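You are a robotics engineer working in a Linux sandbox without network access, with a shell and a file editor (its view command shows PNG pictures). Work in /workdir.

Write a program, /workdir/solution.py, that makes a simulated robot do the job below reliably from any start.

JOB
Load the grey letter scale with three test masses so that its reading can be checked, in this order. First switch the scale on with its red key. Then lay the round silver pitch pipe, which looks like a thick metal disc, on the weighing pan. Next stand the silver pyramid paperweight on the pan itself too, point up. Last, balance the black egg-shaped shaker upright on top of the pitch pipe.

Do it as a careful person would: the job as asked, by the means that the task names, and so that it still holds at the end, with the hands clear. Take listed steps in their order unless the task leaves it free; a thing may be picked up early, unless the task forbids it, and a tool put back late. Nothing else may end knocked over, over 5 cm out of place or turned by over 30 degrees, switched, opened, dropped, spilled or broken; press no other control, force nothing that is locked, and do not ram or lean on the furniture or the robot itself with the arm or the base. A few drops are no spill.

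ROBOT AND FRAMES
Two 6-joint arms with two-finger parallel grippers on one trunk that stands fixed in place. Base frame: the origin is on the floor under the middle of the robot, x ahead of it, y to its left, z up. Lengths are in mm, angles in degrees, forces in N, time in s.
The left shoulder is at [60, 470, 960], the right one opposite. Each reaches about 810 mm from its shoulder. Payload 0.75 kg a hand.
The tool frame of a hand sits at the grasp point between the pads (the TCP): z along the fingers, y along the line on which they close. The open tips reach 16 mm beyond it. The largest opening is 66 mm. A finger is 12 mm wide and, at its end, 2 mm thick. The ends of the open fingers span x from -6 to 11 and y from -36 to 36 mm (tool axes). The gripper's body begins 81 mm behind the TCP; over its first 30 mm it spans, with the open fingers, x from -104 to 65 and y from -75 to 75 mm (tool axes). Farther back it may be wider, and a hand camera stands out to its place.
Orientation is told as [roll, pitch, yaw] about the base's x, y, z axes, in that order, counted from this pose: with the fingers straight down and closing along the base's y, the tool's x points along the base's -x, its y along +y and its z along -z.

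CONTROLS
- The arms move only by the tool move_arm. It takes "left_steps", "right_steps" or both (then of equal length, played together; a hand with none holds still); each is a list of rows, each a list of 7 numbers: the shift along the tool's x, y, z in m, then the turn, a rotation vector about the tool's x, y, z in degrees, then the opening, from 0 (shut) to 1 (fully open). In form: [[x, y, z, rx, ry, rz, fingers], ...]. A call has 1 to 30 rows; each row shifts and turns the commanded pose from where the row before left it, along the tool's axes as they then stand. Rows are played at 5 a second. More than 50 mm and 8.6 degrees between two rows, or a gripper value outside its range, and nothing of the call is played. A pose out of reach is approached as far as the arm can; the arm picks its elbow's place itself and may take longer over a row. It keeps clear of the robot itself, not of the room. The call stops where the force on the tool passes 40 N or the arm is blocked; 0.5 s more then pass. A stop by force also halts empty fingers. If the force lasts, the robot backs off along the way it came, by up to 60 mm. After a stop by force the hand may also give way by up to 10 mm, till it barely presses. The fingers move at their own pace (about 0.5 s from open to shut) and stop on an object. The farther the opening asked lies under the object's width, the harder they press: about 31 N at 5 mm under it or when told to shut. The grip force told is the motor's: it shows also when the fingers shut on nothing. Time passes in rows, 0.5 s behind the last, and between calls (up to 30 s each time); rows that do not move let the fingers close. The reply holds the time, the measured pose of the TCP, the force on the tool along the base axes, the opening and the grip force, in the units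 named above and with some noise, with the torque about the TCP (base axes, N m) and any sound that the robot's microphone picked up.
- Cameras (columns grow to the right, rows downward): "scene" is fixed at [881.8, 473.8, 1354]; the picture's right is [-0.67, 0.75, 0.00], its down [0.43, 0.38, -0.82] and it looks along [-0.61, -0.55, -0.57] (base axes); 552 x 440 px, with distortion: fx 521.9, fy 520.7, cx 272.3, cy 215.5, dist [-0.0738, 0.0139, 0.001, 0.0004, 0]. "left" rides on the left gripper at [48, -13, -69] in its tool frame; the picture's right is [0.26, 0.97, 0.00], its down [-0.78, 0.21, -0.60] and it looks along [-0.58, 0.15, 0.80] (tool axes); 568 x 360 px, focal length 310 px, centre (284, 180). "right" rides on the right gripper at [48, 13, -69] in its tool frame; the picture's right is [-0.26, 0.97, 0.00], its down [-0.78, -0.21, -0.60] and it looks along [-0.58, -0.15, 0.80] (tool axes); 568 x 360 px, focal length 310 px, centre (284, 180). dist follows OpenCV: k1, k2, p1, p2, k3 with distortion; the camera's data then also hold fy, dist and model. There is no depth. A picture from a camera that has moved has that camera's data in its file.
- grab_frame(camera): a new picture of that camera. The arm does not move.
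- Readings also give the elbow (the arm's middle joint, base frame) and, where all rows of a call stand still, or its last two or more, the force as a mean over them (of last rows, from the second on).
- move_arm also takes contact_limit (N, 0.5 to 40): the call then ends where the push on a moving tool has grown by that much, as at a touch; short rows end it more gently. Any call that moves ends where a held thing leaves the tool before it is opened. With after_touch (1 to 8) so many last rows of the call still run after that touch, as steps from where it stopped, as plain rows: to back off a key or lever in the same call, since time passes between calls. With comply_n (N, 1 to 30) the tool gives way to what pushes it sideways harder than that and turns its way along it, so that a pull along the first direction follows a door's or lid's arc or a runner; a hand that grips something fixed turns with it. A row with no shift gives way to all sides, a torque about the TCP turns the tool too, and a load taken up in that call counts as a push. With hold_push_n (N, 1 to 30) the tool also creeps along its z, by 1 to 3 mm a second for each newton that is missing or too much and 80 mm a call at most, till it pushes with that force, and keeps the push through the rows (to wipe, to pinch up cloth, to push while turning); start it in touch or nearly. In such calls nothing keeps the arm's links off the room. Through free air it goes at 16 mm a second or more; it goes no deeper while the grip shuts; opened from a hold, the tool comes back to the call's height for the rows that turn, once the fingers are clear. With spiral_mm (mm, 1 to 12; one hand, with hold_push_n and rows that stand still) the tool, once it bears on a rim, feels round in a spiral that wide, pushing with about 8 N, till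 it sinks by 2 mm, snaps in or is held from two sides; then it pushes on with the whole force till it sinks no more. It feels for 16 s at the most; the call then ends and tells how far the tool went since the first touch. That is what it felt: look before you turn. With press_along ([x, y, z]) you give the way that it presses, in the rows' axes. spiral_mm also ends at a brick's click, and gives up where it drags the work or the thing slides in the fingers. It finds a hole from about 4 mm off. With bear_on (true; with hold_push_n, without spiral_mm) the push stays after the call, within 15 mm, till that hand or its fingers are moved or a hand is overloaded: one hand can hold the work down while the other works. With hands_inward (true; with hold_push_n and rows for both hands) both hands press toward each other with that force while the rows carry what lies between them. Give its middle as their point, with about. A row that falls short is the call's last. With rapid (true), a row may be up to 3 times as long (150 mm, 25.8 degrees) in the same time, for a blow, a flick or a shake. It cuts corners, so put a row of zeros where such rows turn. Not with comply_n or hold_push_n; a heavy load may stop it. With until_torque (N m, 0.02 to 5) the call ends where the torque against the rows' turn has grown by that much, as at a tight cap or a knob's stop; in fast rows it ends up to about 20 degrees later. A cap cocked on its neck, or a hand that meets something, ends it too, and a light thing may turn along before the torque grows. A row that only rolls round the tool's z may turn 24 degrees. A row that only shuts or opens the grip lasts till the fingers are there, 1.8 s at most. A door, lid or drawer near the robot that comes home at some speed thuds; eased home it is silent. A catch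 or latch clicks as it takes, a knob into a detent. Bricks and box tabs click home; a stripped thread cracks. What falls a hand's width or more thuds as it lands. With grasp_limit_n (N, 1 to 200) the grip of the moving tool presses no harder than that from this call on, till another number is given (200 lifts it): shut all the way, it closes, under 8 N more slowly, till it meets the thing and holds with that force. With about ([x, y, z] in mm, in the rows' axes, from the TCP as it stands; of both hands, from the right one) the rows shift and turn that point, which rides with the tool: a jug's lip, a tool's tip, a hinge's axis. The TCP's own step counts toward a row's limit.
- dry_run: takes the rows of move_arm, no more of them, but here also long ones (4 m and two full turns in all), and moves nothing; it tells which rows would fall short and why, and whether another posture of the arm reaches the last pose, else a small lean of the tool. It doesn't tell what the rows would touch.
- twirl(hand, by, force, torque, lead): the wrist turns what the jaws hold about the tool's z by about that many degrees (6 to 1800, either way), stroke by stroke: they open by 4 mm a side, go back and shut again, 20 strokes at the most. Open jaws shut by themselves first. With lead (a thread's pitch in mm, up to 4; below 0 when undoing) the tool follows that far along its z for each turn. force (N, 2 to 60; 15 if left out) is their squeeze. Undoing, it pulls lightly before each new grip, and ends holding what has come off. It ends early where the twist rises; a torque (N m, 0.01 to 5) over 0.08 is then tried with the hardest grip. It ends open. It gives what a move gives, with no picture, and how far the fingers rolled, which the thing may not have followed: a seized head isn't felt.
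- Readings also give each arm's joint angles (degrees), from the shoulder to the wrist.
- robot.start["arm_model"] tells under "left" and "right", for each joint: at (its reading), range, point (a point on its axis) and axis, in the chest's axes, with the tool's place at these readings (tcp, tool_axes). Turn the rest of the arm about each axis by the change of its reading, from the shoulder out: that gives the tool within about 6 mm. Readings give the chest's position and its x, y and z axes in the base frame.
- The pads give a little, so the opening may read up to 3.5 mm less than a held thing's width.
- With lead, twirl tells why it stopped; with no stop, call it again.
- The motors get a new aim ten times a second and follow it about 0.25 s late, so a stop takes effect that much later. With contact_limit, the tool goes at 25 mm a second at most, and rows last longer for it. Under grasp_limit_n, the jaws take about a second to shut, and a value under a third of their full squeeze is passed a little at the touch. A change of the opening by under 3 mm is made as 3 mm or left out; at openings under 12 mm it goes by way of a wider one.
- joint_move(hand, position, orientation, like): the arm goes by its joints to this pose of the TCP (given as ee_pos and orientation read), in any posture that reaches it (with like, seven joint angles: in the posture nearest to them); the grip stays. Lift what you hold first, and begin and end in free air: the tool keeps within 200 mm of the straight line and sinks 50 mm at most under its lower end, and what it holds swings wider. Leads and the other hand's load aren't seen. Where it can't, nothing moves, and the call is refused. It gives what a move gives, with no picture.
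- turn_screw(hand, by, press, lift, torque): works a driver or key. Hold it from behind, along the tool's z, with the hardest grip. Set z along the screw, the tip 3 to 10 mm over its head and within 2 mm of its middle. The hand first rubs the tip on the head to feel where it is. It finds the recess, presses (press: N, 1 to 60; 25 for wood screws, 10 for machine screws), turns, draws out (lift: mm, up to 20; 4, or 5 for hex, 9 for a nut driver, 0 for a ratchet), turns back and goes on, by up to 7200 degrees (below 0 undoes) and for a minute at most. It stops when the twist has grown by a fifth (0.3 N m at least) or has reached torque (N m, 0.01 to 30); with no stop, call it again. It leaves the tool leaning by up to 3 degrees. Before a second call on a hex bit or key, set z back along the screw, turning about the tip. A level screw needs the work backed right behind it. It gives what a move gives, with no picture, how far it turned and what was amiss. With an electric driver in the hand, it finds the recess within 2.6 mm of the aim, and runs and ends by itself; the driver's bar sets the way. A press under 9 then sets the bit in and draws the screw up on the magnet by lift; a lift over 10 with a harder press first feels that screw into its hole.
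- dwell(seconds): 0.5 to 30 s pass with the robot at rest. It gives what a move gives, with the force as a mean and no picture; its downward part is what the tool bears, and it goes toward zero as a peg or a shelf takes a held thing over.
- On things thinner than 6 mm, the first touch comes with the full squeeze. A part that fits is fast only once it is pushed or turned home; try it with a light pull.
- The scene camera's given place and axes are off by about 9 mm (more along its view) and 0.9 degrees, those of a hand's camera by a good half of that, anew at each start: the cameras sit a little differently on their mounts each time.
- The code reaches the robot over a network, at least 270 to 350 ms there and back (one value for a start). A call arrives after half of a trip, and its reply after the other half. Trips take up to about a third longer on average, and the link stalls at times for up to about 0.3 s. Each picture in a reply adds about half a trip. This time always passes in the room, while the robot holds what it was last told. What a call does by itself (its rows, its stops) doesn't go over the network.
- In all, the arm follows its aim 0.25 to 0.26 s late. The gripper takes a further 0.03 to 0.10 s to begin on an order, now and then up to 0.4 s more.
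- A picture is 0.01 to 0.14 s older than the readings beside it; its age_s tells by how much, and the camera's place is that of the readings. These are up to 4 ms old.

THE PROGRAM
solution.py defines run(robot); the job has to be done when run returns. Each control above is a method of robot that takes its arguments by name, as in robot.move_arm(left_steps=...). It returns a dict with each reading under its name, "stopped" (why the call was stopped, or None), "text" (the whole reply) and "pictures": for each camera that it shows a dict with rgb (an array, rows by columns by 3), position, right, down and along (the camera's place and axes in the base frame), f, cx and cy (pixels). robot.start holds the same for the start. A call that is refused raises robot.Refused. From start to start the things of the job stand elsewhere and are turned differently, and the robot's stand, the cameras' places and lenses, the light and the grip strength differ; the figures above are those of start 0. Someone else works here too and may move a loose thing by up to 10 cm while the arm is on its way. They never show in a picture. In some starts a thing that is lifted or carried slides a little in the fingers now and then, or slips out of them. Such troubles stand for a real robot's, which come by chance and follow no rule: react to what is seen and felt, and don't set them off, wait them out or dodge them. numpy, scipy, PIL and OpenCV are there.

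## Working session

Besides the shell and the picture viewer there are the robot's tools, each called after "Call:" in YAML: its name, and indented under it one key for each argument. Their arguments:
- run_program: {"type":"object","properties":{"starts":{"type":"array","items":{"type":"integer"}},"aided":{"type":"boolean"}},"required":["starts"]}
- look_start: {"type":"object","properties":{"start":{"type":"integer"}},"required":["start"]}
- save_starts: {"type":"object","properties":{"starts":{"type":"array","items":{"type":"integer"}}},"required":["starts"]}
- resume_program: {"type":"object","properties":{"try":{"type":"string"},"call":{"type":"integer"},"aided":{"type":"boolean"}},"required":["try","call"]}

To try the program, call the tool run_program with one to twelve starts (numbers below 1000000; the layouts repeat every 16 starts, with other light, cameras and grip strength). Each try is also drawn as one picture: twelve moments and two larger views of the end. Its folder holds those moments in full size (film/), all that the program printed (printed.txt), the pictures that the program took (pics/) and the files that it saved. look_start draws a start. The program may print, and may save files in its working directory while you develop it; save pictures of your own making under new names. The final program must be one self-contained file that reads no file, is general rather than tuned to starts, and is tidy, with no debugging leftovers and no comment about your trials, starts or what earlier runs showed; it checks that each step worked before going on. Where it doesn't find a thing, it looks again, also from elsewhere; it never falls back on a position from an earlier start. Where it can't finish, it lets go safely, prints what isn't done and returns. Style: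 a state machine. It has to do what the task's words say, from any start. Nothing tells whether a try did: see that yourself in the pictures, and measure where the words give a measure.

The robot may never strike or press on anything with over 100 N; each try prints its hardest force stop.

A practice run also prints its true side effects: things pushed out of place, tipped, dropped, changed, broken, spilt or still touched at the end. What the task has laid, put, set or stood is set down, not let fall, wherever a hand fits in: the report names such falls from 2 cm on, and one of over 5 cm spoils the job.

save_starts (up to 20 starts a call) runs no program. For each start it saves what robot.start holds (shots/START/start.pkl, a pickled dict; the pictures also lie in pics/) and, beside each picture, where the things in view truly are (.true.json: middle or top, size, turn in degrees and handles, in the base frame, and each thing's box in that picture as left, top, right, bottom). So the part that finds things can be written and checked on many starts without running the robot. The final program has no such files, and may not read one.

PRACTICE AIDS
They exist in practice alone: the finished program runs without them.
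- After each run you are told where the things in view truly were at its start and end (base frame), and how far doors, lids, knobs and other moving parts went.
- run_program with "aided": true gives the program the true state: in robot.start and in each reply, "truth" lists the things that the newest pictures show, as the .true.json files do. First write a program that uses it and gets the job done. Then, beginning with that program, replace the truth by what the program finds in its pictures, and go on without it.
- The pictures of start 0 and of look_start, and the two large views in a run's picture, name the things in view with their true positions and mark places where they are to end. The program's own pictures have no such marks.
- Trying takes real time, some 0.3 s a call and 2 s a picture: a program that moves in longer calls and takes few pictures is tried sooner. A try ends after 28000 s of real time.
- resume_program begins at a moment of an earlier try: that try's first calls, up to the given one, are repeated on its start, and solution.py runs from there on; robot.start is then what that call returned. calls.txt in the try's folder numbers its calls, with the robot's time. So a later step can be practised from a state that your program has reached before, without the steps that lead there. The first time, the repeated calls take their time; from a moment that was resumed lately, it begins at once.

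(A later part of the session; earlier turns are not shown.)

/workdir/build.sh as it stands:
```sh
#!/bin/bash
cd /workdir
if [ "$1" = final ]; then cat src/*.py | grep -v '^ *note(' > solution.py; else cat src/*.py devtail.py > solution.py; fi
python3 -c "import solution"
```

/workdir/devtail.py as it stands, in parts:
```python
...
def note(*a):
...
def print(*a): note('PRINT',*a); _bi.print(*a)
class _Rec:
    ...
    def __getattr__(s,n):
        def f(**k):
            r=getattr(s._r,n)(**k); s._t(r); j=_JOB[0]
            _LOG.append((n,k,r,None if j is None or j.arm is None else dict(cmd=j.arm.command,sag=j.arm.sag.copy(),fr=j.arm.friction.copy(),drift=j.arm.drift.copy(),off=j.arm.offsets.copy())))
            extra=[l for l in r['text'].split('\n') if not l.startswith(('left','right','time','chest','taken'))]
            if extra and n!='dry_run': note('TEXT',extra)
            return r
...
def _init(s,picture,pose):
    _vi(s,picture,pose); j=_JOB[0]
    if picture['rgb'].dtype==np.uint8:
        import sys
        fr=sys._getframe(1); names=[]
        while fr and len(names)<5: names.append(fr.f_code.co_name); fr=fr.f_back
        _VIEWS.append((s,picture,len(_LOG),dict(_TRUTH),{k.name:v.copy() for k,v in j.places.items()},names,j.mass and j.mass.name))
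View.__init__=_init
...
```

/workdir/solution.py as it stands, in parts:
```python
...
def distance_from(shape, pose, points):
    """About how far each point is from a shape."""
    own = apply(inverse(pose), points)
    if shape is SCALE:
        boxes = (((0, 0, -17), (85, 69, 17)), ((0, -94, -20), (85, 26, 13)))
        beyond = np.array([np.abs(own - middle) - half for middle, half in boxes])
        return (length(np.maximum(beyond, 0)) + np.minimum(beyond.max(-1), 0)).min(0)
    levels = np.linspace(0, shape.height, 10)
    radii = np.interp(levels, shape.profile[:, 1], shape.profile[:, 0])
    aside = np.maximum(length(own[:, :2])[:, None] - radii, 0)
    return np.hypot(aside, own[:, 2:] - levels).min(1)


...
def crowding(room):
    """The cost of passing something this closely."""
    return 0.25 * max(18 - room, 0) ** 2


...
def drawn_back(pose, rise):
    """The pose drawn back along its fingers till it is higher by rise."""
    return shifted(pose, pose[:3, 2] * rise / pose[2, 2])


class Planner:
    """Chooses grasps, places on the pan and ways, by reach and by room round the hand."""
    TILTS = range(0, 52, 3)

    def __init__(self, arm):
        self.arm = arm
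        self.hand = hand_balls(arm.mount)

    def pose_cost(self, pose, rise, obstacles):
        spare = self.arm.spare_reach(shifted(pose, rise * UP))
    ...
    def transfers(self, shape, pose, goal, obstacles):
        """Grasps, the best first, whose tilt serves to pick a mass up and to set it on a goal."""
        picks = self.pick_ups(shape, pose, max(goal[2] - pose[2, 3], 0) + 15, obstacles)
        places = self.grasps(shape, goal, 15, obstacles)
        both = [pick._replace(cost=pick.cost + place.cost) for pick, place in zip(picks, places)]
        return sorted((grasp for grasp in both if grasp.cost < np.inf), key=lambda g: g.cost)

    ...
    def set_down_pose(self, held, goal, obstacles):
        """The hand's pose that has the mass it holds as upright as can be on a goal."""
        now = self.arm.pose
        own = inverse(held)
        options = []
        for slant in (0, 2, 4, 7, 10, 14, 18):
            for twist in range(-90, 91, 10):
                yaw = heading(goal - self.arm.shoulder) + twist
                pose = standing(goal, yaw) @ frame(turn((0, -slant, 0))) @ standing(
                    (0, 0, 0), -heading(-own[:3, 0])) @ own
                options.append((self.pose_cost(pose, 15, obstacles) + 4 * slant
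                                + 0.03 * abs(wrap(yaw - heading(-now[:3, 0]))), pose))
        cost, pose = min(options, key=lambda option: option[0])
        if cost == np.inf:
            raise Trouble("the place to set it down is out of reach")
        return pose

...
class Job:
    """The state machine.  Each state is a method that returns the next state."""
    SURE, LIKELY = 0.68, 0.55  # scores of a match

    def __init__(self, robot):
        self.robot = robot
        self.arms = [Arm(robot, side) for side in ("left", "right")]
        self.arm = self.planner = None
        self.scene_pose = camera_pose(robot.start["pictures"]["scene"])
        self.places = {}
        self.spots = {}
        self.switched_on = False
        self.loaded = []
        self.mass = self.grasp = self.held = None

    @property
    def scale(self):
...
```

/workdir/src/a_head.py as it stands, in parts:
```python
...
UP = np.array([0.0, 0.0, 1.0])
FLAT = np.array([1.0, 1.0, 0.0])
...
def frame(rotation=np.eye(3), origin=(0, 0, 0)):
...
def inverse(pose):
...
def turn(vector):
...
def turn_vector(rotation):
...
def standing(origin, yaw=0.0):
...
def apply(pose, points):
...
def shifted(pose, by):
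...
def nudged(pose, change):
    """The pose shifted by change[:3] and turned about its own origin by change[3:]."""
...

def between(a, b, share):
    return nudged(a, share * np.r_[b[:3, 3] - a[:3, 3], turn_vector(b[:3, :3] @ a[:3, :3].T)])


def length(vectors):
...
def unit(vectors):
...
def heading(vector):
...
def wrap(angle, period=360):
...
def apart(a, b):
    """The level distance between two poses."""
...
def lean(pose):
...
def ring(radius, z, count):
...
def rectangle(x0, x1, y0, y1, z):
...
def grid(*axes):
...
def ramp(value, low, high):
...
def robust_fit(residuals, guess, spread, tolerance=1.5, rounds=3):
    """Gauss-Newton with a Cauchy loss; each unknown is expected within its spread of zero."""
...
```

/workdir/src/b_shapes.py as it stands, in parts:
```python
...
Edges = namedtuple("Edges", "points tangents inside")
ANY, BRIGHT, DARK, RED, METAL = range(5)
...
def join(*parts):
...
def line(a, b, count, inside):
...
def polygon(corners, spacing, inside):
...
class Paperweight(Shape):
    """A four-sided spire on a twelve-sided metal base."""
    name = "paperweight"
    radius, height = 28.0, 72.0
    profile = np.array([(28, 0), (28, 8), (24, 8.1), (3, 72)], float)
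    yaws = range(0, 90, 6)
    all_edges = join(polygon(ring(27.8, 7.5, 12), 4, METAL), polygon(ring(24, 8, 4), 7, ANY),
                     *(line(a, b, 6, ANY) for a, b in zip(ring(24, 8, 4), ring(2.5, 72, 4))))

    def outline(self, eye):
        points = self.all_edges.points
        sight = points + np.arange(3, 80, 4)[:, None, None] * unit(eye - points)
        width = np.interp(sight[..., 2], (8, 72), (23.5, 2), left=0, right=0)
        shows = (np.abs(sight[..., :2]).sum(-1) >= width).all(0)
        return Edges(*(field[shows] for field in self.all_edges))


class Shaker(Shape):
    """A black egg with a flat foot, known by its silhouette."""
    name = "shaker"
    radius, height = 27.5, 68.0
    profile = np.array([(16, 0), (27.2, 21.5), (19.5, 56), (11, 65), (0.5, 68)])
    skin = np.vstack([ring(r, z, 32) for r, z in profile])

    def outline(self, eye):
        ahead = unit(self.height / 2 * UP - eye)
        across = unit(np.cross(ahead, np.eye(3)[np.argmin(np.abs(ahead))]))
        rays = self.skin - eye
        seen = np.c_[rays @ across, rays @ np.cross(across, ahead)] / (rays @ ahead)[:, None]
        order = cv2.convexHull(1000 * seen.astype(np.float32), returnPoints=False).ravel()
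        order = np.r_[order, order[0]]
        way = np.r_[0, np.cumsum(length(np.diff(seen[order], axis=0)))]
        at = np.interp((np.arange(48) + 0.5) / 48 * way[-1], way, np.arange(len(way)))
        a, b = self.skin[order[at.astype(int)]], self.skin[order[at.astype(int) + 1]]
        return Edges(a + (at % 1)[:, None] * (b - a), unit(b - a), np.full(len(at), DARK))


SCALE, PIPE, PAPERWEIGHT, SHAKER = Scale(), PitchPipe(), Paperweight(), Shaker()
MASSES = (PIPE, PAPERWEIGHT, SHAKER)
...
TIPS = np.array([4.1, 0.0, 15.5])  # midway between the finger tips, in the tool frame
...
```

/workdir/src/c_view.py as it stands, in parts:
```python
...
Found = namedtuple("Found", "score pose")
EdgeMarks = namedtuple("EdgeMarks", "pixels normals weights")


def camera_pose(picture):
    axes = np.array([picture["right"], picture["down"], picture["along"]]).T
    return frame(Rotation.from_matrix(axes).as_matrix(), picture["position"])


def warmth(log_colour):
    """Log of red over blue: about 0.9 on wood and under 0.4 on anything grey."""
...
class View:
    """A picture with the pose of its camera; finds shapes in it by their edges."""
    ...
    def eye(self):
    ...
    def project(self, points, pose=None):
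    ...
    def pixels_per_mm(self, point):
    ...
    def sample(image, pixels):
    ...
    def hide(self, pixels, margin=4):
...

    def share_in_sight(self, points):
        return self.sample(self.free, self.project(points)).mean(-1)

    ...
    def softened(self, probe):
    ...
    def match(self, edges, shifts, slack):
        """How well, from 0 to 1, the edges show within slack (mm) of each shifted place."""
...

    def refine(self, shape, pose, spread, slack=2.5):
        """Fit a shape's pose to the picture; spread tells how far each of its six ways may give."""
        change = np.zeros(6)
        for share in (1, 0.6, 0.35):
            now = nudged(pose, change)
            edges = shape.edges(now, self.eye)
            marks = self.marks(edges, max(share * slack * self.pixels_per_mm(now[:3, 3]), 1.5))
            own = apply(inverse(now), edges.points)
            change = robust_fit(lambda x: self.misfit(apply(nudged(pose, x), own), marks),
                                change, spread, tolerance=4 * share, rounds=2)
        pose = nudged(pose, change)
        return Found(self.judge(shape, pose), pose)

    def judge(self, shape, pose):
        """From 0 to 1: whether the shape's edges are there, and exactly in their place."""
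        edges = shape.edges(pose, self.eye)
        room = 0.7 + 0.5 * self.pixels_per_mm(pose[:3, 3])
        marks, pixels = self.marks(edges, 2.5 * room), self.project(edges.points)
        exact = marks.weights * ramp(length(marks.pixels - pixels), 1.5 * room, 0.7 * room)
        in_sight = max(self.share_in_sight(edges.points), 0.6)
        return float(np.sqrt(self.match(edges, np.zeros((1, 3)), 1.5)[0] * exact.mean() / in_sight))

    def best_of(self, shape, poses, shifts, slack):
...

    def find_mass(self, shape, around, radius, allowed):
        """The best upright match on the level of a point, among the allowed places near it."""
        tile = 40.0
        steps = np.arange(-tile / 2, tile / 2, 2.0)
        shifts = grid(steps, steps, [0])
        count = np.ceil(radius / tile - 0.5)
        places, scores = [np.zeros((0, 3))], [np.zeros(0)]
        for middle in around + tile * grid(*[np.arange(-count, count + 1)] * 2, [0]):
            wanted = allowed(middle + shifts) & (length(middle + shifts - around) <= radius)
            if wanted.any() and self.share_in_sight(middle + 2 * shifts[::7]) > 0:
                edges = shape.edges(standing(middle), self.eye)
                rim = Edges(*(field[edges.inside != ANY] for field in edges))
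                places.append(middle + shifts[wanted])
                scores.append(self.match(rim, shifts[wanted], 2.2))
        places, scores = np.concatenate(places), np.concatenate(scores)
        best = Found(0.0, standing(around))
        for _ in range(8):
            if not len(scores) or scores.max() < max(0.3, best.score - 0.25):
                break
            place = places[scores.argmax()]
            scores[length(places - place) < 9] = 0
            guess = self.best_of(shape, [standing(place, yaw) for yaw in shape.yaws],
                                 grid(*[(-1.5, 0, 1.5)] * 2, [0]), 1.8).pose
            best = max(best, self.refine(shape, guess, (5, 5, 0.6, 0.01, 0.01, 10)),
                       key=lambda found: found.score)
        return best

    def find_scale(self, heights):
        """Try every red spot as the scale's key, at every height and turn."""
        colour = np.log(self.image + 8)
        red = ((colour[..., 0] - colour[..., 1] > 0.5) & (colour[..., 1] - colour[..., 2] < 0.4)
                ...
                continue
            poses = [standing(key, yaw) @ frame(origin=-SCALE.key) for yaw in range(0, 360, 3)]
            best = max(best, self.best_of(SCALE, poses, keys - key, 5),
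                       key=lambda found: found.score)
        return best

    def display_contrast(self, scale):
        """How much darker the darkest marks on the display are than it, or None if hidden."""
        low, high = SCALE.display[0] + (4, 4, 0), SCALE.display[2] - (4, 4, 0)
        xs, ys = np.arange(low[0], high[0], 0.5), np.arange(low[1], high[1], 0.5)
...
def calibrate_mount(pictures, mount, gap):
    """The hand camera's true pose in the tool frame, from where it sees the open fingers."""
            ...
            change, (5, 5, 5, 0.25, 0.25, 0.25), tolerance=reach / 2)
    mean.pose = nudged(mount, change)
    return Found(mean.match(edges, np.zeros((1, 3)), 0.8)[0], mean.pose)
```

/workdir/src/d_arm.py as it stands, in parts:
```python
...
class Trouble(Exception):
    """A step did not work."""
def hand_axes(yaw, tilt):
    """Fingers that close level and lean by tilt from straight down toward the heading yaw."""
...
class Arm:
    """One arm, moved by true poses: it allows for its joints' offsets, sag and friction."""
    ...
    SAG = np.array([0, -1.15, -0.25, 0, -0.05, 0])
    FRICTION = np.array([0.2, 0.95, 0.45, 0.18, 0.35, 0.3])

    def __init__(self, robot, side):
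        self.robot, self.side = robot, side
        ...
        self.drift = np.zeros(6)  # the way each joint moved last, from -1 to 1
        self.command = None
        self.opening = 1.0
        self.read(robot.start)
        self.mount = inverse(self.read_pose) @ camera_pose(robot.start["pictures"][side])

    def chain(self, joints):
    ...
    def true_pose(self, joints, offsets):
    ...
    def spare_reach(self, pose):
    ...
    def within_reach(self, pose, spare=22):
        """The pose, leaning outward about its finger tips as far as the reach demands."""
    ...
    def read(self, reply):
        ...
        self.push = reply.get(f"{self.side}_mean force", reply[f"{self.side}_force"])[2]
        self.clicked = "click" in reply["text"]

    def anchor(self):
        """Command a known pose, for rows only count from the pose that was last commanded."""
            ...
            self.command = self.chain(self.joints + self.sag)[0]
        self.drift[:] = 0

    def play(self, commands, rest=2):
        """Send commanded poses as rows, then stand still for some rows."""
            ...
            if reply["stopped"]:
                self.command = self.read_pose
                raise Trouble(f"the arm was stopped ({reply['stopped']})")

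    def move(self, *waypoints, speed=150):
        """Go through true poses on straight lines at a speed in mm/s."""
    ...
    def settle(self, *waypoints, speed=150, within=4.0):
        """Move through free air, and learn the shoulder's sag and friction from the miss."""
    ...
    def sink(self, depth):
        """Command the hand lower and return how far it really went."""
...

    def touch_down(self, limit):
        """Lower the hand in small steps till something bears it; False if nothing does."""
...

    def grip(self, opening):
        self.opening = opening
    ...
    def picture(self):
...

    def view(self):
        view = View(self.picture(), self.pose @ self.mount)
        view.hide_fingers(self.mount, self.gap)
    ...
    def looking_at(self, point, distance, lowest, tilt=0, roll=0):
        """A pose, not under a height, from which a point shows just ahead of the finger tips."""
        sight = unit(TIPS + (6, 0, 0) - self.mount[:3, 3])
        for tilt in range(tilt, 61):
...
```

```bash
cd /workdir && cp -r src src_proto && python3 - <<'E'
def sub(p,*pairs):
    s=open(p).read()
    for a,b in pairs:
        assert s.count(a)==1,(p,a,s.count(a))
        s=s.replace(a,b)
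    open(p,'w').write(s)
open('edit.py','w').write('''def sub(p,*pairs):
    s=open(p).read()
    for a,b in pairs:
        assert s.count(a)==1,(p,a,s.count(a))
        s=s.replace(a,b)
    open(p,'w').write(s)
def block(p,a,b,new):
    s=open(p).read(); i=s.index(a); j=s.index(b,i+len(a)) if b else len(s)
    open(p,'w').write(s[:i]+new+s[j:])
''')
from edit import *
sub('src/a_head.py',('''def between(a, b, share):''','''def leeway(*spreads):
    """The changes that a fit may make to a pose, from the likely size of each of the six."""
    return np.diag(spreads)[np.flatnonzero(spreads)].astype(float)


def between(a, b, share):'''))
sub('src/b_shapes.py',
('''    radius, height = 28.0, 72.0
    profile = np.array([(28, 0), (28, 8), (24, 8.1), (3, 72)], float)
''','''    radius, height = 28.8, 72.0
    profile = np.array([(28, 0), (28, 8), (24.7, 10), (3.3, 72)])
'''),
('''    all_edges = join(polygon(ring(27.8, 7.5, 12), 4, METAL), polygon(ring(24, 8, 4), 7, ANY),
                     *(line(a, b, 6, ANY) for a, b in zip(ring(24, 8, 4), ring(2.5, 72, 4))))
''','''    all_edges = join(polygon(ring(28.8, 7.7, 12), 4, METAL), polygon(ring(24.7, 10, 4), 7, ANY),
                     *(line(a, b, 6, ANY) for a, b in zip(ring(24.7, 10, 4), ring(3.3, 72, 4))))
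'''),
('(8, 72), (23.5, 2)','(10, 72), (24.2, 2.8)'),
('[(16, 0), (27.2, 21.5), (19.5, 56), (11, 65), (0.5, 68)]','[(15.5, 0), (27.2, 20.5), (19.8, 57), (10.3, 64.5), (0.5, 68)]'))
block('src/c_view.py','    def refine(','    def judge(','''    def refine(self, shape, pose, ways, slack=2.5):
        """Fit a shape's pose to the picture, by changes of the given ways."""
        amounts = np.zeros(len(ways))
        for share in (1, 0.6, 0.35):
            now = nudged(pose, amounts @ ways)
            edges = shape.edges(now, self.eye)
            marks = self.marks(edges, max(share * slack * self.pixels_per_mm(now[:3, 3]), 1.5))
            own = apply(inverse(now), edges.points)
            amounts = robust_fit(lambda x: self.misfit(apply(nudged(pose, x @ ways), own), marks),
                                 amounts, np.ones(len(ways)), tolerance=4 * share, rounds=2)
        pose = nudged(pose, amounts @ ways)
        return Found(self.judge(shape, pose), pose)

''')
block('src/c_view.py','    def find_mass(','    def find_scale(','''    def find_mass(self, shape, around, radius, plausible):
        """The best match on the level of a point and near it, weighted by how plausible it is."""
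        tile = 40.0
        steps = np.arange(-tile / 2, tile / 2, 2.0)
        shifts = grid(steps, steps, [0])
        count = np.ceil(radius / tile - 0.5)
        places, scores = [np.zeros((0, 3))], [np.zeros(0)]
        for middle in around + tile * grid(*[np.arange(-count, count + 1)] * 2, [0]):
            weights = plausible(middle + shifts) * (length(middle + shifts - around) <= radius)
            if weights.any() and self.share_in_sight(middle + 2 * shifts[::7]) > 0:
                edges = shape.edges(standing(middle), self.eye)
                rim = Edges(*(field[edges.inside != ANY] for field in edges))
                places.append(middle + shifts)
                scores.append(weights * self.match(rim, shifts, 2.2))
        places, scores = np.concatenate(places), np.concatenate(scores)
        best = Found(0.0, standing(around))
        for _ in range(8):
            if not len(scores) or scores.max() < max(0.2, best.score - 0.25):
                break
            place = places[scores.argmax()]
            scores[length(places - place) < 7] = 0
            guess = self.best_of(shape, [standing(place, yaw) for yaw in shape.yaws],
                                 grid(*[np.arange(-3, 3.1, 1.5)] * 2, [0]), 1.8).pose
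            score, pose = self.refine(shape, guess, STANDING)
            best = better(best, Found(score * plausible(place[None])[0], pose))
        return best

''')
sub('src/c_view.py',
('''

def camera_pose(''','''STANDING = leeway(5, 5, 0.6, 0, 0, 10)


def better(*finds):
    return max(finds, key=lambda found: found.score)


def camera_pose('''),
('''"pixels normals weights")STANDING''','''"pixels normals weights")
STANDING'''),
('''            best = max(best, self.best_of(SCALE, poses, keys - key, 5),
                       key=lambda found: found.score)
        return best
''','''            best = better(best, self.best_of(SCALE, poses, keys - key, 5))
        return best

    def locate_scale(self, guess, heights, ways):
        """The scale where it is expected if it shows there, or else wherever it does."""
        def fitted(pose):
            return self.refine(SCALE, self.refine(SCALE, pose, ways, 9).pose, ways, 4)

        found = fitted(guess)
        if found.score < 0.85:
            other = self.find_scale(heights)
            found = better(found, fitted(other.pose)) if other.score else found
        return found
'''),
('''        low, high = SCALE.display[0] + (4, 4, 0), SCALE.display[2] - (4, 4, 0)''','''        low, high = SCALE.display[0] + (20, 4, 0), SCALE.display[2] - (20, 4, 0)'''),
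('''    def share_in_sight(self, points):''','''    def hide_arm(self, arm):
        hand = apply(arm.pose, np.r_[grid((-104, 65), (-75, 75), (-81, -150)),
                                     grid((0,), (-38, 38), (16,))])
        self.hide(self.project(hand))
        joints = [arm.shoulder, arm.elbow, apply(arm.pose, arm.wrist), hand.mean(0)]
        for link in zip(joints, joints[1:]):
            self.hide(self.project(np.array(link)), round(45 * self.pixels_per_mm(link[1])))

    def wood_around(self, points):
        """The share of the surroundings of each point that has the colour of wood."""
        around = self.project(points[:, None] + ring(50, 0, 8))
        return ramp(warmth(self.sample(self.softened(8.0), around)), 0.45, 0.65).mean(-1)

    def share_in_sight(self, points):'''),
('''    mean.pose = nudged(mount, change)
    return Found(mean.match(edges, np.zeros((1, 3)), 0.8)[0], mean.pose)
''','''    return nudged(mount, change)
'''))
sub('src/d_arm.py',
('''        self.command = None
''','''        self.command, self.anchored = None, False
'''),
('''        self.mount = inverse(self.read_pose) @ camera_pose(robot.start["pictures"][side])
''','''        self.told_mount = inverse(self.read_pose) @ camera_pose(robot.start["pictures"][side])
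        self.mount = self.told_mount
'''),
('''        self.clicked = "click" in reply["text"]
''','''        self.elbow = np.array(reply[f"{self.side}_elbow"])
        self.clicked = "click" in str(reply.get("heard"))
'''),
('''        self.drift[:] = 0
''','''        self.drift, self.anchored = np.zeros(6), True
'''),
('''                self.command = self.read_pose
''','''                self.command, self.anchored = self.read_pose, False
'''))
block('src/d_arm.py','    def touch_down(','    def grip(','''    def lower(self, level, beyond):
        """Lower the tips in steps to a level and beyond; tells whether something bore the hand."""
        held_back, free_push = 0.0, self.push
        while self.tips[2] > level - beyond:
            held_back = max(held_back + 2.1 - self.sink(2.5), 0)
            note("sunk", self.tips[2] - level, held_back, self.push)
            free_push = free_push if held_back else self.push
            doubt = 1 if self.tips[2] < level + 3 else 2.5  # higher up it may be mere friction
            if held_back > 3 * doubt or self.push - max(free_push, 0) > 6 * doubt:
                self.play([shifted(self.command, held_back * UP)], rest=0)
                return True
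        return False

    def press(self, level):
        """Press down on a key whose top is at a level, till it clicks or goes no farther."""
        for _ in range(24):
            self.sink(2.0)
            note("key", self.tips[2] - level, self.push)
            if self.clicked or self.push > 30 or self.tips[2] < level - 9:
                return

    def reaches(self, *poses):
        """Whether the robot can take the hand through these poses and keep clear of itself."""
        steps = [inverse(a) @ b for a, b in zip((self.pose,) + poses, poses)]
        rows = [[*(step[:3, 3] / 1000).tolist(), *turn_vector(step[:3, :3]).tolist(), self.opening]
                for step in steps]
        reply = self.robot.dry_run(**{f"{self.side}_steps": rows})
        return f"{self.side} hand would fall short" not in reply

    def fit_offsets(self, sights, scale):
        """Find the offsets and the scale's pose that explain all sights of the scale."""
        def scale_at(x):
            return nudged(scale, np.r_[x[9:12], 0, 0, x[12]])

        def misfits(x):
            points = apply(scale_at(x), SCALE.all_edges.points)
            return np.concatenate([
                view.misfit(points, marks, self.true_pose(joints, x) @ self.mount) / 3
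                for view, joints, marks in sights])

        x = np.r_[self.offsets, np.zeros(4)]
        for tolerance in (100, 3, 0.7):
            x = robust_fit(misfits, x, (*self.OFFSET_SPREAD, 50, 50, 50, 10), tolerance)
        self.offsets = x[:9]
        return scale_at(x), np.abs(misfits(x)).mean()

''')
sub('src/d_arm.py',
('''    FRICTION = np.array([0.2, 0.95, 0.45, 0.18, 0.35, 0.3])
''','''    FRICTION = np.array([0.2, 0.95, 0.45, 0.18, 0.35, 0.3])
    OFFSET_SPREAD = (0.8, 0.6, 0.8, 3, 2, 3, 1.5, 1.5, 1.5)
'''),
('''    def view(self):
        view = View(self.picture(), self.pose @ self.mount)''','''    def view(self, picture=None):
        view = View(picture or self.picture(), self.pose @ self.mount)'''),
('''        sight = unit(TIPS + (6, 0, 0) - self.mount[:3, 3])''','''        sight = unit(TIPS + (3, 0, 0) - self.mount[:3, 3])'''))
E
cat > src/e_plan.py <<'E'
# ---------------------------------------------------------------------------- what stands where

def distance_from(shape, pose, points):
    """About how far each point is from a shape."""
    own = apply(inverse(pose), points)
    if shape is SCALE:
        boxes = (((0, 0, -17), (85, 69, 17)), ((0, -94, -20), (85, 26, 13)))
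        beyond = np.array([np.abs(own - middle) - half for middle, half in boxes])
        return (length(np.maximum(beyond, 0)) + np.minimum(beyond.max(-1), 0)).min(0)
    levels = np.linspace(0, shape.height, 10)
    radii = np.interp(levels, shape.profile[:, 1], shape.profile[:, 0])
    aside = np.maximum(length(own[:, :2])[:, None] - radii, 0)
    return np.hypot(aside, own[:, 2:] - levels).min(1)


class World:
    """Where the scale and the masses were last seen, kept up to date from pictures."""
    SURE, LIKELY = 0.7, 0.55  # scores of a match

    def __init__(self):
        self.places = {}
        self.empty = {shape: [] for shape in MASSES}  # where a closer look did not show it

    @property
    def scale(self):
        return self.places[SCALE]

    @property
    def desk(self):
        return self.scale[2, 3] - SCALE.height

    def without(self, *shapes):
        return {shape: pose for shape, pose in self.places.items() if shape not in shapes}

    def safe_height(self):
        tops = [pose[2, 3] + shape.height for shape, pose in self.without(SCALE).items()]
        return max(tops + [self.desk + PAPERWEIGHT.height]) + 45

    def over_pan(self, points, margin):
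        own = apply(inverse(self.scale), points)
        return (np.abs(own[..., :2]) <= SCALE.half_pan - margin).all(-1)

    def in_place(self, shape):
        """Whether a mass stands upright where the job wants it."""
        if shape not in self.places or lean(self.places[shape]) > 10:
            return False
        foot = self.places[shape][:3, 3]
        if shape is SHAKER:
            return (self.in_place(PIPE)
                    and length(foot - apply(self.places[PIPE], PIPE.height * UP)) < 10)
        return abs(foot[2] - self.scale[2, 3]) < 8 and self.over_pan(foot, shape.radius)

    def search(self, shape, view, around, radius):
        """The best match for a mass near a point: on the desk, on the pan or on the pipe."""
        lookalike = self.places.get({PIPE: PAPERWEIGHT, PAPERWEIGHT: PIPE}.get(shape))

        def near(points, point, distance):
            return length((points - point) * FLAT) < distance

        def vacant(points):
            return 1 if lookalike is None else ~near(points, lookalike[:3, 3], 40)

        def on_desk(points):
            beside = distance_from(SCALE, self.scale, points + 5 * UP) > 15
            refuted = np.any([near(points, point, 20) for point in self.empty[shape]], 0)
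            return (beside * vacant(points) * (1 - 0.2 * refuted)
                    * (0.8 + 0.2 * ramp(view.wood_around(points), 0.05, 0.25)))

        def on_pan(points):  # metal shows faintly on the pan, but nothing else lies there
            return self.over_pan(points, 8) * vacant(points) * (1.0 if shape is SHAKER else 1.2)

        levels = [(self.desk, on_desk), (self.scale[2, 3], on_pan)]
        if shape is SHAKER and PIPE in self.places:
            top = apply(self.places[PIPE], PIPE.height * UP)
            levels.append((top[2], lambda points: 1.1 * near(points, top, 28)))
        return better(*(view.find_mass(shape, np.r_[around[:2], z], radius, plausible)
                        for z, plausible in levels))

    def look_for(self, shape, view):
        """Whether a picture shows a mass at its last place or near it; follows it if so."""
        last = self.places[shape]
        found = self.search(shape, view, last[:3, 3], 15)
        note("look", shape.name, found.score, found.pose[:3, 3] - last[:3, 3])
        if found.score < self.SURE:
            other = self.search(shape, view, last[:3, 3], 140)
            note("else", other.score, other.pose[:3, 3] - last[:3, 3])
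            if other.score >= max(self.SURE, found.score + 0.15):
                found = other
        if found.score < self.LIKELY:
            return False
        if apart(found.pose, last) > 8 or view.pixels_per_mm(last[:3, 3]) > 1.3:
            self.places[shape] = found.pose
        return True

    def follow_scale(self, view):
        """Whether a picture shows that the scale was moved; follows it and its load if so."""
        found = view.locate_scale(self.scale, [self.scale[2, 3]], leeway(5, 5, 0, 0, 0, 3))
        shift = found.pose @ inverse(self.scale)
        corners = apply(self.scale, SCALE.pan)
        note("scale", found.score, length(apply(shift, corners) - corners).max())
        if found.score < self.SURE or length(apply(shift, corners) - corners).max() < 6:
            return False
        for shape in [SCALE] + [mass for mass in MASSES if self.in_place(mass)]:
            self.places[shape] = shift @ self.places[shape]
        return True

    def observe(self, view, but=None):
        """Look for all that ought to be in a picture, and return the masses that it shows."""
        self.follow_scale(view)
        covered = PIPE if but is not SHAKER and self.in_place(SHAKER) else None
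        return {shape for shape, pose in self.without(SCALE, but, covered).items()
                if view.share_in_sight(shape.edges(pose, view.eye).points) > 0.7
                and self.look_for(shape, view)}


# ---------------------------------------------------------------------------- planning

Grasp = namedtuple("Grasp", "cost yaw tilt")
HOVER = 13.0  # how high a mass is carried over what it has to clear


def hand_balls(mount):
    """The open hand and its camera as balls (x, y, z, radius) in the tool frame."""
    finger = [(4, 35, 12, 5), (-2, 38, 0, 5), (9, 38, 0, 5), (-8, 43, -20, 9), (10, 43, -20, 9),
              (-15, 50, -45, 13), (12, 50, -45, 13), (-20, 57, -70, 16), (12, 57, -70, 16)]
    body = [(x, y, -97, 16) for x in (-25, 0, 25) for y in (12, 36, 60)]
    body += [(-88, 10, -97, 16), (-58, 10, -97, 16), (8, 15, -130, 22), (8, 10, -170, 22)]
    half = np.array(finger + body, float)
    return np.vstack([half, half * (1, -1, 1, 1), np.r_[mount[:3, 3], 18]])


def mass_balls(shape):
    levels = np.arange(4, shape.height, 14)
    radii = np.interp(levels, shape.profile[:, 1], shape.profile[:, 0])
    middles = np.vstack([ring(r - 4, z, 12) for r, z in zip(radii, levels)])
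    return np.c_[middles, np.full(len(middles), 4)]


def crowding(room):
    """The cost of passing something this closely."""
    return 0.25 * np.maximum(18 - room, 0) ** 2


def crowding_of(balls, poses, obstacles):
    """The cost of having these balls at each of the poses."""
    points = np.vstack([apply(pose, balls[:, :3]) for pose in poses])
    rooms = [distance_from(shape, pose, points).reshape(len(poses), -1) - balls[:, 3]
             for shape, pose in obstacles.items()]
    return sum((crowding(room.min(1)) for room in rooms), np.zeros(len(poses)))


def grasp_pose(shape, place, yaw, tilt):
    """The hand round the widest part of a mass."""
    level, below = {PIPE: (7, 5), PAPERWEIGHT: (4.5, 4), SHAKER: (20.5, 11.5)}[shape]
    slant = np.radians(tilt)
    depth = (below - 5 * abs(np.sin(slant))) / np.cos(slant)
    axes = hand_axes(yaw, tilt)
    return frame(axes, apply(place, level * UP) - axes @ (TIPS - depth * UP))


def drawn_back(pose, rise):
    """The pose drawn back along its fingers till it is higher by rise."""
    return shifted(pose, pose[:3, 2] * rise / pose[2, 2])


def standing_off(pose):
    """A pose clear of what is between the fingers at this one, with that in the camera's view."""
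    return shifted(drawn_back(pose, 85), 25 * unit(pose[:3, 0] * FLAT))


class Planner:
    """Chooses grasps, places on the pan and ways, by reach and by room round the hand."""
    TILTS = range(0, 52, 3)

    def __init__(self, arm, world):
        self.arm, self.world = arm, world
        self.hand = hand_balls(arm.told_mount)

    def pose_cost(self, pose, rise, obstacles):
        spare = self.arm.spare_reach(shifted(pose, rise * UP))
        if spare < 11 or lean(pose) < 127:
            return np.inf
        poses = [drawn_back(pose, back) for back in (0, 25, 50, 80)]
        twist = wrap(heading(-pose[:3, 0]) - heading(pose[:3, 3] - self.arm.shoulder))
        return (0.03 * max(36 - spare, 0) ** 2 + 0.08 * abs(twist)
                + crowding_of(self.hand, poses, obstacles).max())

    def grasps(self, shape, place, rise, obstacles, yaws=None):
        """All grasps of a mass at a place that are within reach."""
        outward = heading(place[:3, 3] - self.arm.shoulder)
        yaws = outward + np.arange(-90, 91, 15) if yaws is None else yaws
        grasps = [Grasp(self.pose_cost(grasp_pose(shape, place, yaw, tilt), rise, obstacles)
                        + 0.5 * tilt, yaw, tilt)
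                  for tilt in self.TILTS for yaw in yaws if abs(wrap(yaw - outward)) <= 105]
        return [grasp for grasp in grasps if grasp.cost < np.inf]

    def obstacles(self, shape, foot):
        """What the hand has to keep clear of where a mass stands on a point."""
        return self.world.without(shape, SCALE if self.world.over_pan(foot, 0) else None)

    def transfers(self, shape, goal):
        """Grasps, the best first, whose tilt serves to pick a mass up and to set it on a goal."""
        place = self.world.places[shape]
        flats = heading(place[:3, 0]) + np.arange(15, 360, 30) if shape is PAPERWEIGHT else None
        picks = self.grasps(shape, place, max(goal[2] - place[2, 3], 0) + HOVER,
                            self.obstacles(shape, place[:3, 3]), flats)
        at_goal = self.grasps(shape, standing(goal), HOVER, self.obstacles(shape, goal))
        least = {grasp.tilt: grasp.cost for grasp in sorted(at_goal, reverse=True)}
        return sorted(pick._replace(cost=pick.cost + least[pick.tilt])
                      for pick in picks if pick.tilt in least)

    def pan_spots(self):
        """Spots in the scale's frame for the pipe, unless it lies there, and the paperweight."""
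        world = self.world
        spots = grid((-42, 42), (-22, 0, 22), [0])
        pipe_spots = spots
        if world.in_place(PIPE):
            pipe_spots = [apply(inverse(world.scale), world.places[PIPE][:3, 3]) * FLAT]
            spots = np.vstack([spots, grid((-50, 50), (-30, 0, 30), [0])])

        def cost(pair):
            pipe, weight = (standing(apply(world.scale, spot)) for spot in pair)
            total = 0.1 * np.abs(pair).sum() + crowding(apart(pipe, weight) - 66)
            for shape, goal, obstacles in ((PIPE, pipe, {}), (PAPERWEIGHT, weight, {PIPE: pipe}),
                                           (SHAKER, shifted(pipe, PIPE.height * UP),
                                            {PAPERWEIGHT: weight})):
                grasps = self.grasps(shape, goal, HOVER, obstacles)
                total += min(grasps).cost if grasps else np.inf
                total += 0.15 * apart(world.places.get(shape, goal), goal)
            return total

        best = min(((a, b) for a in pipe_spots for b in spots if a[0] * b[0] <= 0), key=cost)
        return dict(zip((PIPE, PAPERWEIGHT), best))

    def set_down_pose(self, shape, held, goal):
        """The hand's pose that has the mass it holds as upright as can be on a goal."""
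        own, obstacles = inverse(held), self.obstacles(shape, goal)
        level = standing((0, 0, 0), 90 - heading(own[:3, 1])) @ own
        yaw_now = heading(self.arm.pose[:3, 1]) - 90
        options = []
        for slant in (0, 2, 4, 7, 10, 14, 18, -4, -10, -18):
            for yaw in yaw_now + np.arange(-180, 180, 10):
                if abs(wrap(yaw - heading(goal - self.arm.shoulder))) <= 105:
                    pose = standing(goal, yaw) @ frame(turn((0, -slant, 0))) @ level
                    options.append((self.pose_cost(pose, HOVER, obstacles) + 4 * abs(slant)
                                    + 0.03 * abs(wrap(yaw - yaw_now)), pose))
        cost, pose = min(options, key=lambda option: option[0])
        if cost == np.inf:
            raise Trouble(f"the place for the {shape.name} is out of reach")
        return pose

    def way(self, shape, held, end):
        """Short stages that carry a mass, low and round what stands about, to above an end pose."""
        world, start = self.world, self.arm.pose
        balls = mass_balls(shape)
        balls[:, :3] = apply(held, balls[:, :3])
        first, last = (apply(pose, balls[:, :3]).min(0)[2] - 4 for pose in (start, end))
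        if apart(start @ held, end @ held) < 12:
            return [shifted(end, HOVER * UP)]
        level = max(world.scale[2, 3] + HOVER, min(first + HOVER, world.scale[2, 3] + 30))
        start, high_end = shifted(start, (level - first) * UP), shifted(end, HOVER * UP)
        keys = apply(world.scale, SCALE.key + (14, 0, 0))
        known = [*apply(world.scale, rectangle(-85, 85, -120, 68, 0)),
                 *(pose[:3, 3] for pose in world.places.values())]
        desk = cv2.convexHull(np.float32(known)[:, :2].copy())

        def stages(corners, spacing):
            poses = [start]
            for a, b in zip(corners, corners[1:]):
                count = int(length(b[:3, 3] - a[:3, 3]) / spacing) + 1
                poses += [between(a, b, (i + 1) / count) for i in range(count)]
            return [shifted(pose, max(high_end[2, 3] - pose[2, 3], 0) * UP
                            * ramp(apart(pose, end), 125, 100)) for pose in poses]

        def cost(corners):
            poses = stages(corners, 12)
            if min(self.arm.spare_reach(pose) for pose in poses) < 9:
                return np.inf
            feet = np.array([apply(pose, held[:3, 3]) for pose in poses])
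            inside = min(cv2.pointPolygonTest(desk, tuple(foot[:2]), True) for foot in feet)
            tight = crowding_of(np.vstack([self.hand, balls]), poses, world.without(SCALE, shape))
            return (0.15 * length(np.diff(feet, axis=0) * (1, 1, 3)).sum()
                    + 3 * tight.max() + 2 * tight.mean() + 0.02 * min(inside, 0) ** 2
                    + 0.4 * max(55 - length((feet - keys) * FLAT).min(), 0))

        low_end = shifted(end, (level - last) * UP)
        aside = np.cross(UP, unit((end[:3, 3] - start[:3, 3]) * FLAT))
        ways = [[start, low_end]]
        ways += [[start, shifted(between(start, low_end, share), aside * offset), low_end]
                 for share in (0.1, 0.3, 0.5, 0.7, 0.9) for offset in range(-120, 121, 15)]
        ways += [[start, shifted(start, rise * UP), shifted(low_end, rise * UP), low_end]
                 for rise in (25, 50, 85)]
        way = stages(min(ways, key=cost), 40)
        return way + [high_end] * bool(way[-1][2, 3] > high_end[2, 3] + 3)


E
cat > src/f_job.py <<'E'
# ---------------------------------------------------------------------------- the job

class Job:
    """The state machine.  Each state is a method that returns the next state.

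    make_room -> find_scale -> calibrate -> survey -> choose, which leads on to
        switch_on                                           while the display is blank,
        [seek ->] approach -> take -> carry -> set_down     for the first mass not yet in place,
        final_check -> finish                               when all is done.
    A state that raises Trouble leads to recover, which frees the hand and goes back to choose.
    """
    PATIENCE = 16  # setbacks before the job is given up
    CALIBRATION_LOOKS = ((330, -20, 0), (300, 0, 20), (260, -20, -20), (220, 0, -10),
                         (220, -15, 15))  # distance, tilt, roll

    def __init__(self, robot):
        self.robot = robot
        self.arms = [Arm(robot, side) for side in ("left", "right")]
        self.arm, self.planner = self.arms[0], None
        self.world = World()
        self.scene_pose = camera_pose(robot.start["pictures"]["scene"])
        self.switched_on = self.checked = False
        self.loaded = set()  # the masses that were set down and then seen in their place
        self.spots = {}
        self.mass = self.grasp = None
        self.held = self.grip_gap = None  # the mass's pose in the tool frame, and the opening
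        self.putting_back = False
        self.setbacks = 0

    def run(self):
        state = self.make_room
        while state:
            note("STATE", state.__name__)
            try:
                state = state()
            except (Trouble, self.robot.Refused) as trouble:
                print(f"Setback: {trouble}")
                self.setbacks += 1
                state = self.recover if self.setbacks <= self.PATIENCE + 4 else None
        self.report()

    # ---- states

    def make_room(self):
        """Draw both hands back, out of the scene camera's way."""
        for self.arm in self.arms:
            self.arm.anchor()
            self.park()
        return self.find_scale

    def find_scale(self):
        """Find the scale roughly, and choose the arm that is nearer to it."""
        heights = self.arm.shoulder[2] + np.arange(-300, 0, 8.0)
        for view in self.views_of_the_room():
            found = view.locate_scale(np.eye(4), heights, leeway(20, 20, 20, 2, 2, 5))
            if found.score >= World.SURE:
                scale = standing(found.pose[:3, 3], heading(found.pose[:3, 0]))
                self.world.places[SCALE] = scale
                display = apply(scale, SCALE.display.mean(0))
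                self.arm = min(self.arms, key=lambda arm: length(display - arm.shoulder))
                return self.calibrate
        raise Trouble("the letter scale is nowhere to be seen")

    def calibrate(self):
        """Look at the scale from several sides, to learn where it and the hand truly are."""
        arm, world = self.arm, self.world
        pictures, sights, misfit = [], [], np.inf
        for distance, tilt, roll in self.CALIBRATION_LOOKS:
            arm.settle(arm.looking_at(apply(world.scale, (0, -45, 0)), distance,
                                      world.safe_height() + 15, tilt, roll), within=20)
            pictures.append(arm.picture())
            arm.mount = calibrate_mount(pictures, arm.told_mount, arm.gap)
            view = arm.view(pictures[-1])
            found = view.locate_scale(world.scale, world.scale[2, 3] + np.arange(-60, 61, 6.0),
                                      leeway(20, 20, 20, 5, 5, 5))
            note("scale", found.score)
            if found.score > 0.8:
                sights.append((view, arm.joints, view.marks(SCALE.edges(found.pose, view.eye), 2)))
                guess = standing(found.pose[:3, 3], heading(found.pose[:3, 0]))
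                world.places[SCALE], misfit = arm.fit_offsets(sights, guess)
        note("calib", arm.offsets, misfit, arm.mount[:3, 3] - arm.told_mount[:3, 3])
        if len(sights) < 3 or misfit > 0.5:
            raise Trouble("the hand's views of the scale do not agree")
        self.planner = Planner(arm, world)
        return self.survey

    def survey(self):
        """Set the scene camera's pose right by the scale, and find the masses with it."""
        world = self.world
        self.park()
        view = self.scene_view()
        found = view.locate_scale(world.scale, world.scale[2, 3] + np.arange(-48, 49, 12.0),
                                  leeway(20, 20, 20, 0.5, 0.5, 5))
        if found.score >= World.SURE and apart(found.pose, world.scale) < 45:
            view.pose = self.scene_pose = world.scale @ inverse(found.pose) @ self.scene_pose
        finds = {shape: world.search(shape, view, world.scale[:3, 3], 400) for shape in MASSES}
        for shape in sorted(MASSES, key=lambda shape: -finds[shape].score):
            score, pose = finds[shape]
            note(shape.name, score, pose[:3, 3])
            if score >= World.LIKELY and all(apart(pose, other) > 40 for other in
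                                             world.without(SCALE, shape).values()):
                world.places[shape] = pose
        return self.choose

    def choose(self):
        """Go on with the first step that is not done."""
        self.mass = None
        if not self.switched_on:
            return self.switch_on
        self.loaded = {shape for shape in self.loaded if self.world.in_place(shape)}
        for self.mass in MASSES:
            if self.mass not in self.world.places:
                return self.seek
        for self.mass in MASSES:
            if self.mass not in self.loaded:
                if self.mass is not SHAKER:
                    self.spots = self.planner.pan_spots(PIPE in self.loaded)
                    note(self.spots.values())
                return self.approach
        return self.final_check

    def switch_on(self):
        """Press the red key with the shut fingers, unless the display shows a reading."""
        arm, world = self.arm, self.world
        if not self.display_lit():
            key = apply(world.scale, SCALE.key)
            over = self.planner.pressing_pose(key + 15 * UP)
            arm.opening = 0.0
            self.travel(over, within=2.5)
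            if world.follow_scale(arm.view()):
                raise Trouble("the letter scale was moved")
            arm.move(shifted(over, -12 * UP), speed=30)
            arm.press(key[2])
            note("pressed", arm.tips - key)
            arm.move(shifted(over, 15 * UP), speed=60)
            self.rise()
            arm.grip(1.0)
            if not self.display_lit():
                raise Trouble("the display stayed blank")
        self.switched_on = True
        return self.choose

    def seek(self):
        """Look for a mass whose place is not known."""
        world = self.world
        for view, least in self.views_of_the_desk():
            found = world.search(self.mass, view, world.scale[:3, 3], 450)
            note("seek", found.score, found.pose[:3, 3])
            if found.score >= least:
                world.places[self.mass] = found.pose
                return self.choose
        raise Trouble(f"the {self.mass.name} is nowhere to be seen")

    def approach(self):
        """Bring the hand over the mass, and see that all is still where it was."""
        shape, world = self.mass, self.world
        place = world.places[shape]
        self.grasp = self.best_grasp()
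        self.travel(self.arm.within_reach(standing_off(self.grasp_pose())))
        world.observe(self.scene_view(), but=shape)
        view = self.arm.view()
        world.observe(view, but=shape)
        self.insist_on(shape, view)
        if apart(world.places[shape], place) > 15:
            raise Trouble(f"the {shape.name} is not where it was")
        self.grasp = self.best_grasp()
        return self.take

    def take(self):
        """Go down round the mass with a look at each stage, and grip it."""
        arm, shape, world = self.arm, self.mass, self.world
        for rise in [shape.height + 4] * (shape is not PIPE) + [26] * 3:
            place = world.places[shape]
            arm.settle(drawn_back(self.grasp_pose(), rise), speed=80, within=5)
            self.insist_on(shape, arm.view())
            if apart(world.places[shape], place) > 8:
                raise Trouble(f"the {shape.name} is not where it was")
            note("off", apply(inverse(self.grasp_pose()), arm.tips)[1])
            if rise == 26 and abs(apply(inverse(self.grasp_pose()), arm.tips)[1]) < 1.2:
                break
        pose = self.grasp_pose()
        tips = apply(pose, TIPS)
        arm.move(drawn_back(pose, 6), pose, speed=30)
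        arm.lower(tips[2], -2 if shape is SHAKER else 8)
        note("down", arm.tips - tips)
        if arm.tips[2] > tips[2] + 5:
            raise Trouble(f"the fingers did not get down beside the {shape.name}")
        arm.grip(0.0)
        found = arm.view().refine(shape, world.places[shape], STANDING, 4)
        note("grip", arm.gap, found.score, found.pose[:3, 3] - world.places[shape][:3, 3])
        if abs(arm.gap + 1.5 - 2 * shape.profile[:, 0].max()) > 4:
            raise Trouble(f"the fingers did not close on the {shape.name}")
        if found.score >= World.LIKELY:
            world.places[shape] = found.pose
        self.held, self.grip_gap = inverse(arm.pose) @ world.places[shape], arm.gap
        self.putting_back = False
        return self.carry

    def carry(self):
        """Carry the mass stage by stage, and plan anew whenever it has slid."""
        end = self.planner.set_down_pose(self.mass, self.held, self.goal())
        for stage in self.planner.way(self.mass, self.held, end):
            self.arm.settle(stage, speed=60, within=5)
            if self.has_slid():
                return self.carry
        return self.set_down

    def set_down(self):
        """Lower the mass till it is borne, let go, and see whether it stands in its place."""
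        arm, shape, world = self.arm, self.mass, self.world
        goal = self.goal()
        for view in (self.scene_view(), arm.view()):
            view.hide(view.project(apply(arm.pose @ self.held, mass_balls(shape)[:, :3])), 8)
            world.observe(view, but=shape)
        if length(self.goal() - goal) > 6:
            return self.carry
        end = shifted(arm.pose, goal - (arm.pose @ self.held)[:3, 3])
        arm.move(shifted(end, 6 * UP), end, speed=25)
        if not arm.lower(apply(end, TIPS)[2], 30 if self.putting_back else 11):
            raise Trouble(f"nothing bore the {shape.name} where it was to stand")
        note("placed", arm.pose[:3, 3] - end[:3, 3])
        self.let_go()
        self.insist_on(shape, arm.view())
        if self.putting_back:
            raise Trouble(f"the {shape.name} was put back for a new grip")
        if not world.in_place(shape):
            raise Trouble(f"the {shape.name} does not stand in its place")
        self.loaded.add(shape)
        return self.choose

    def final_check(self):
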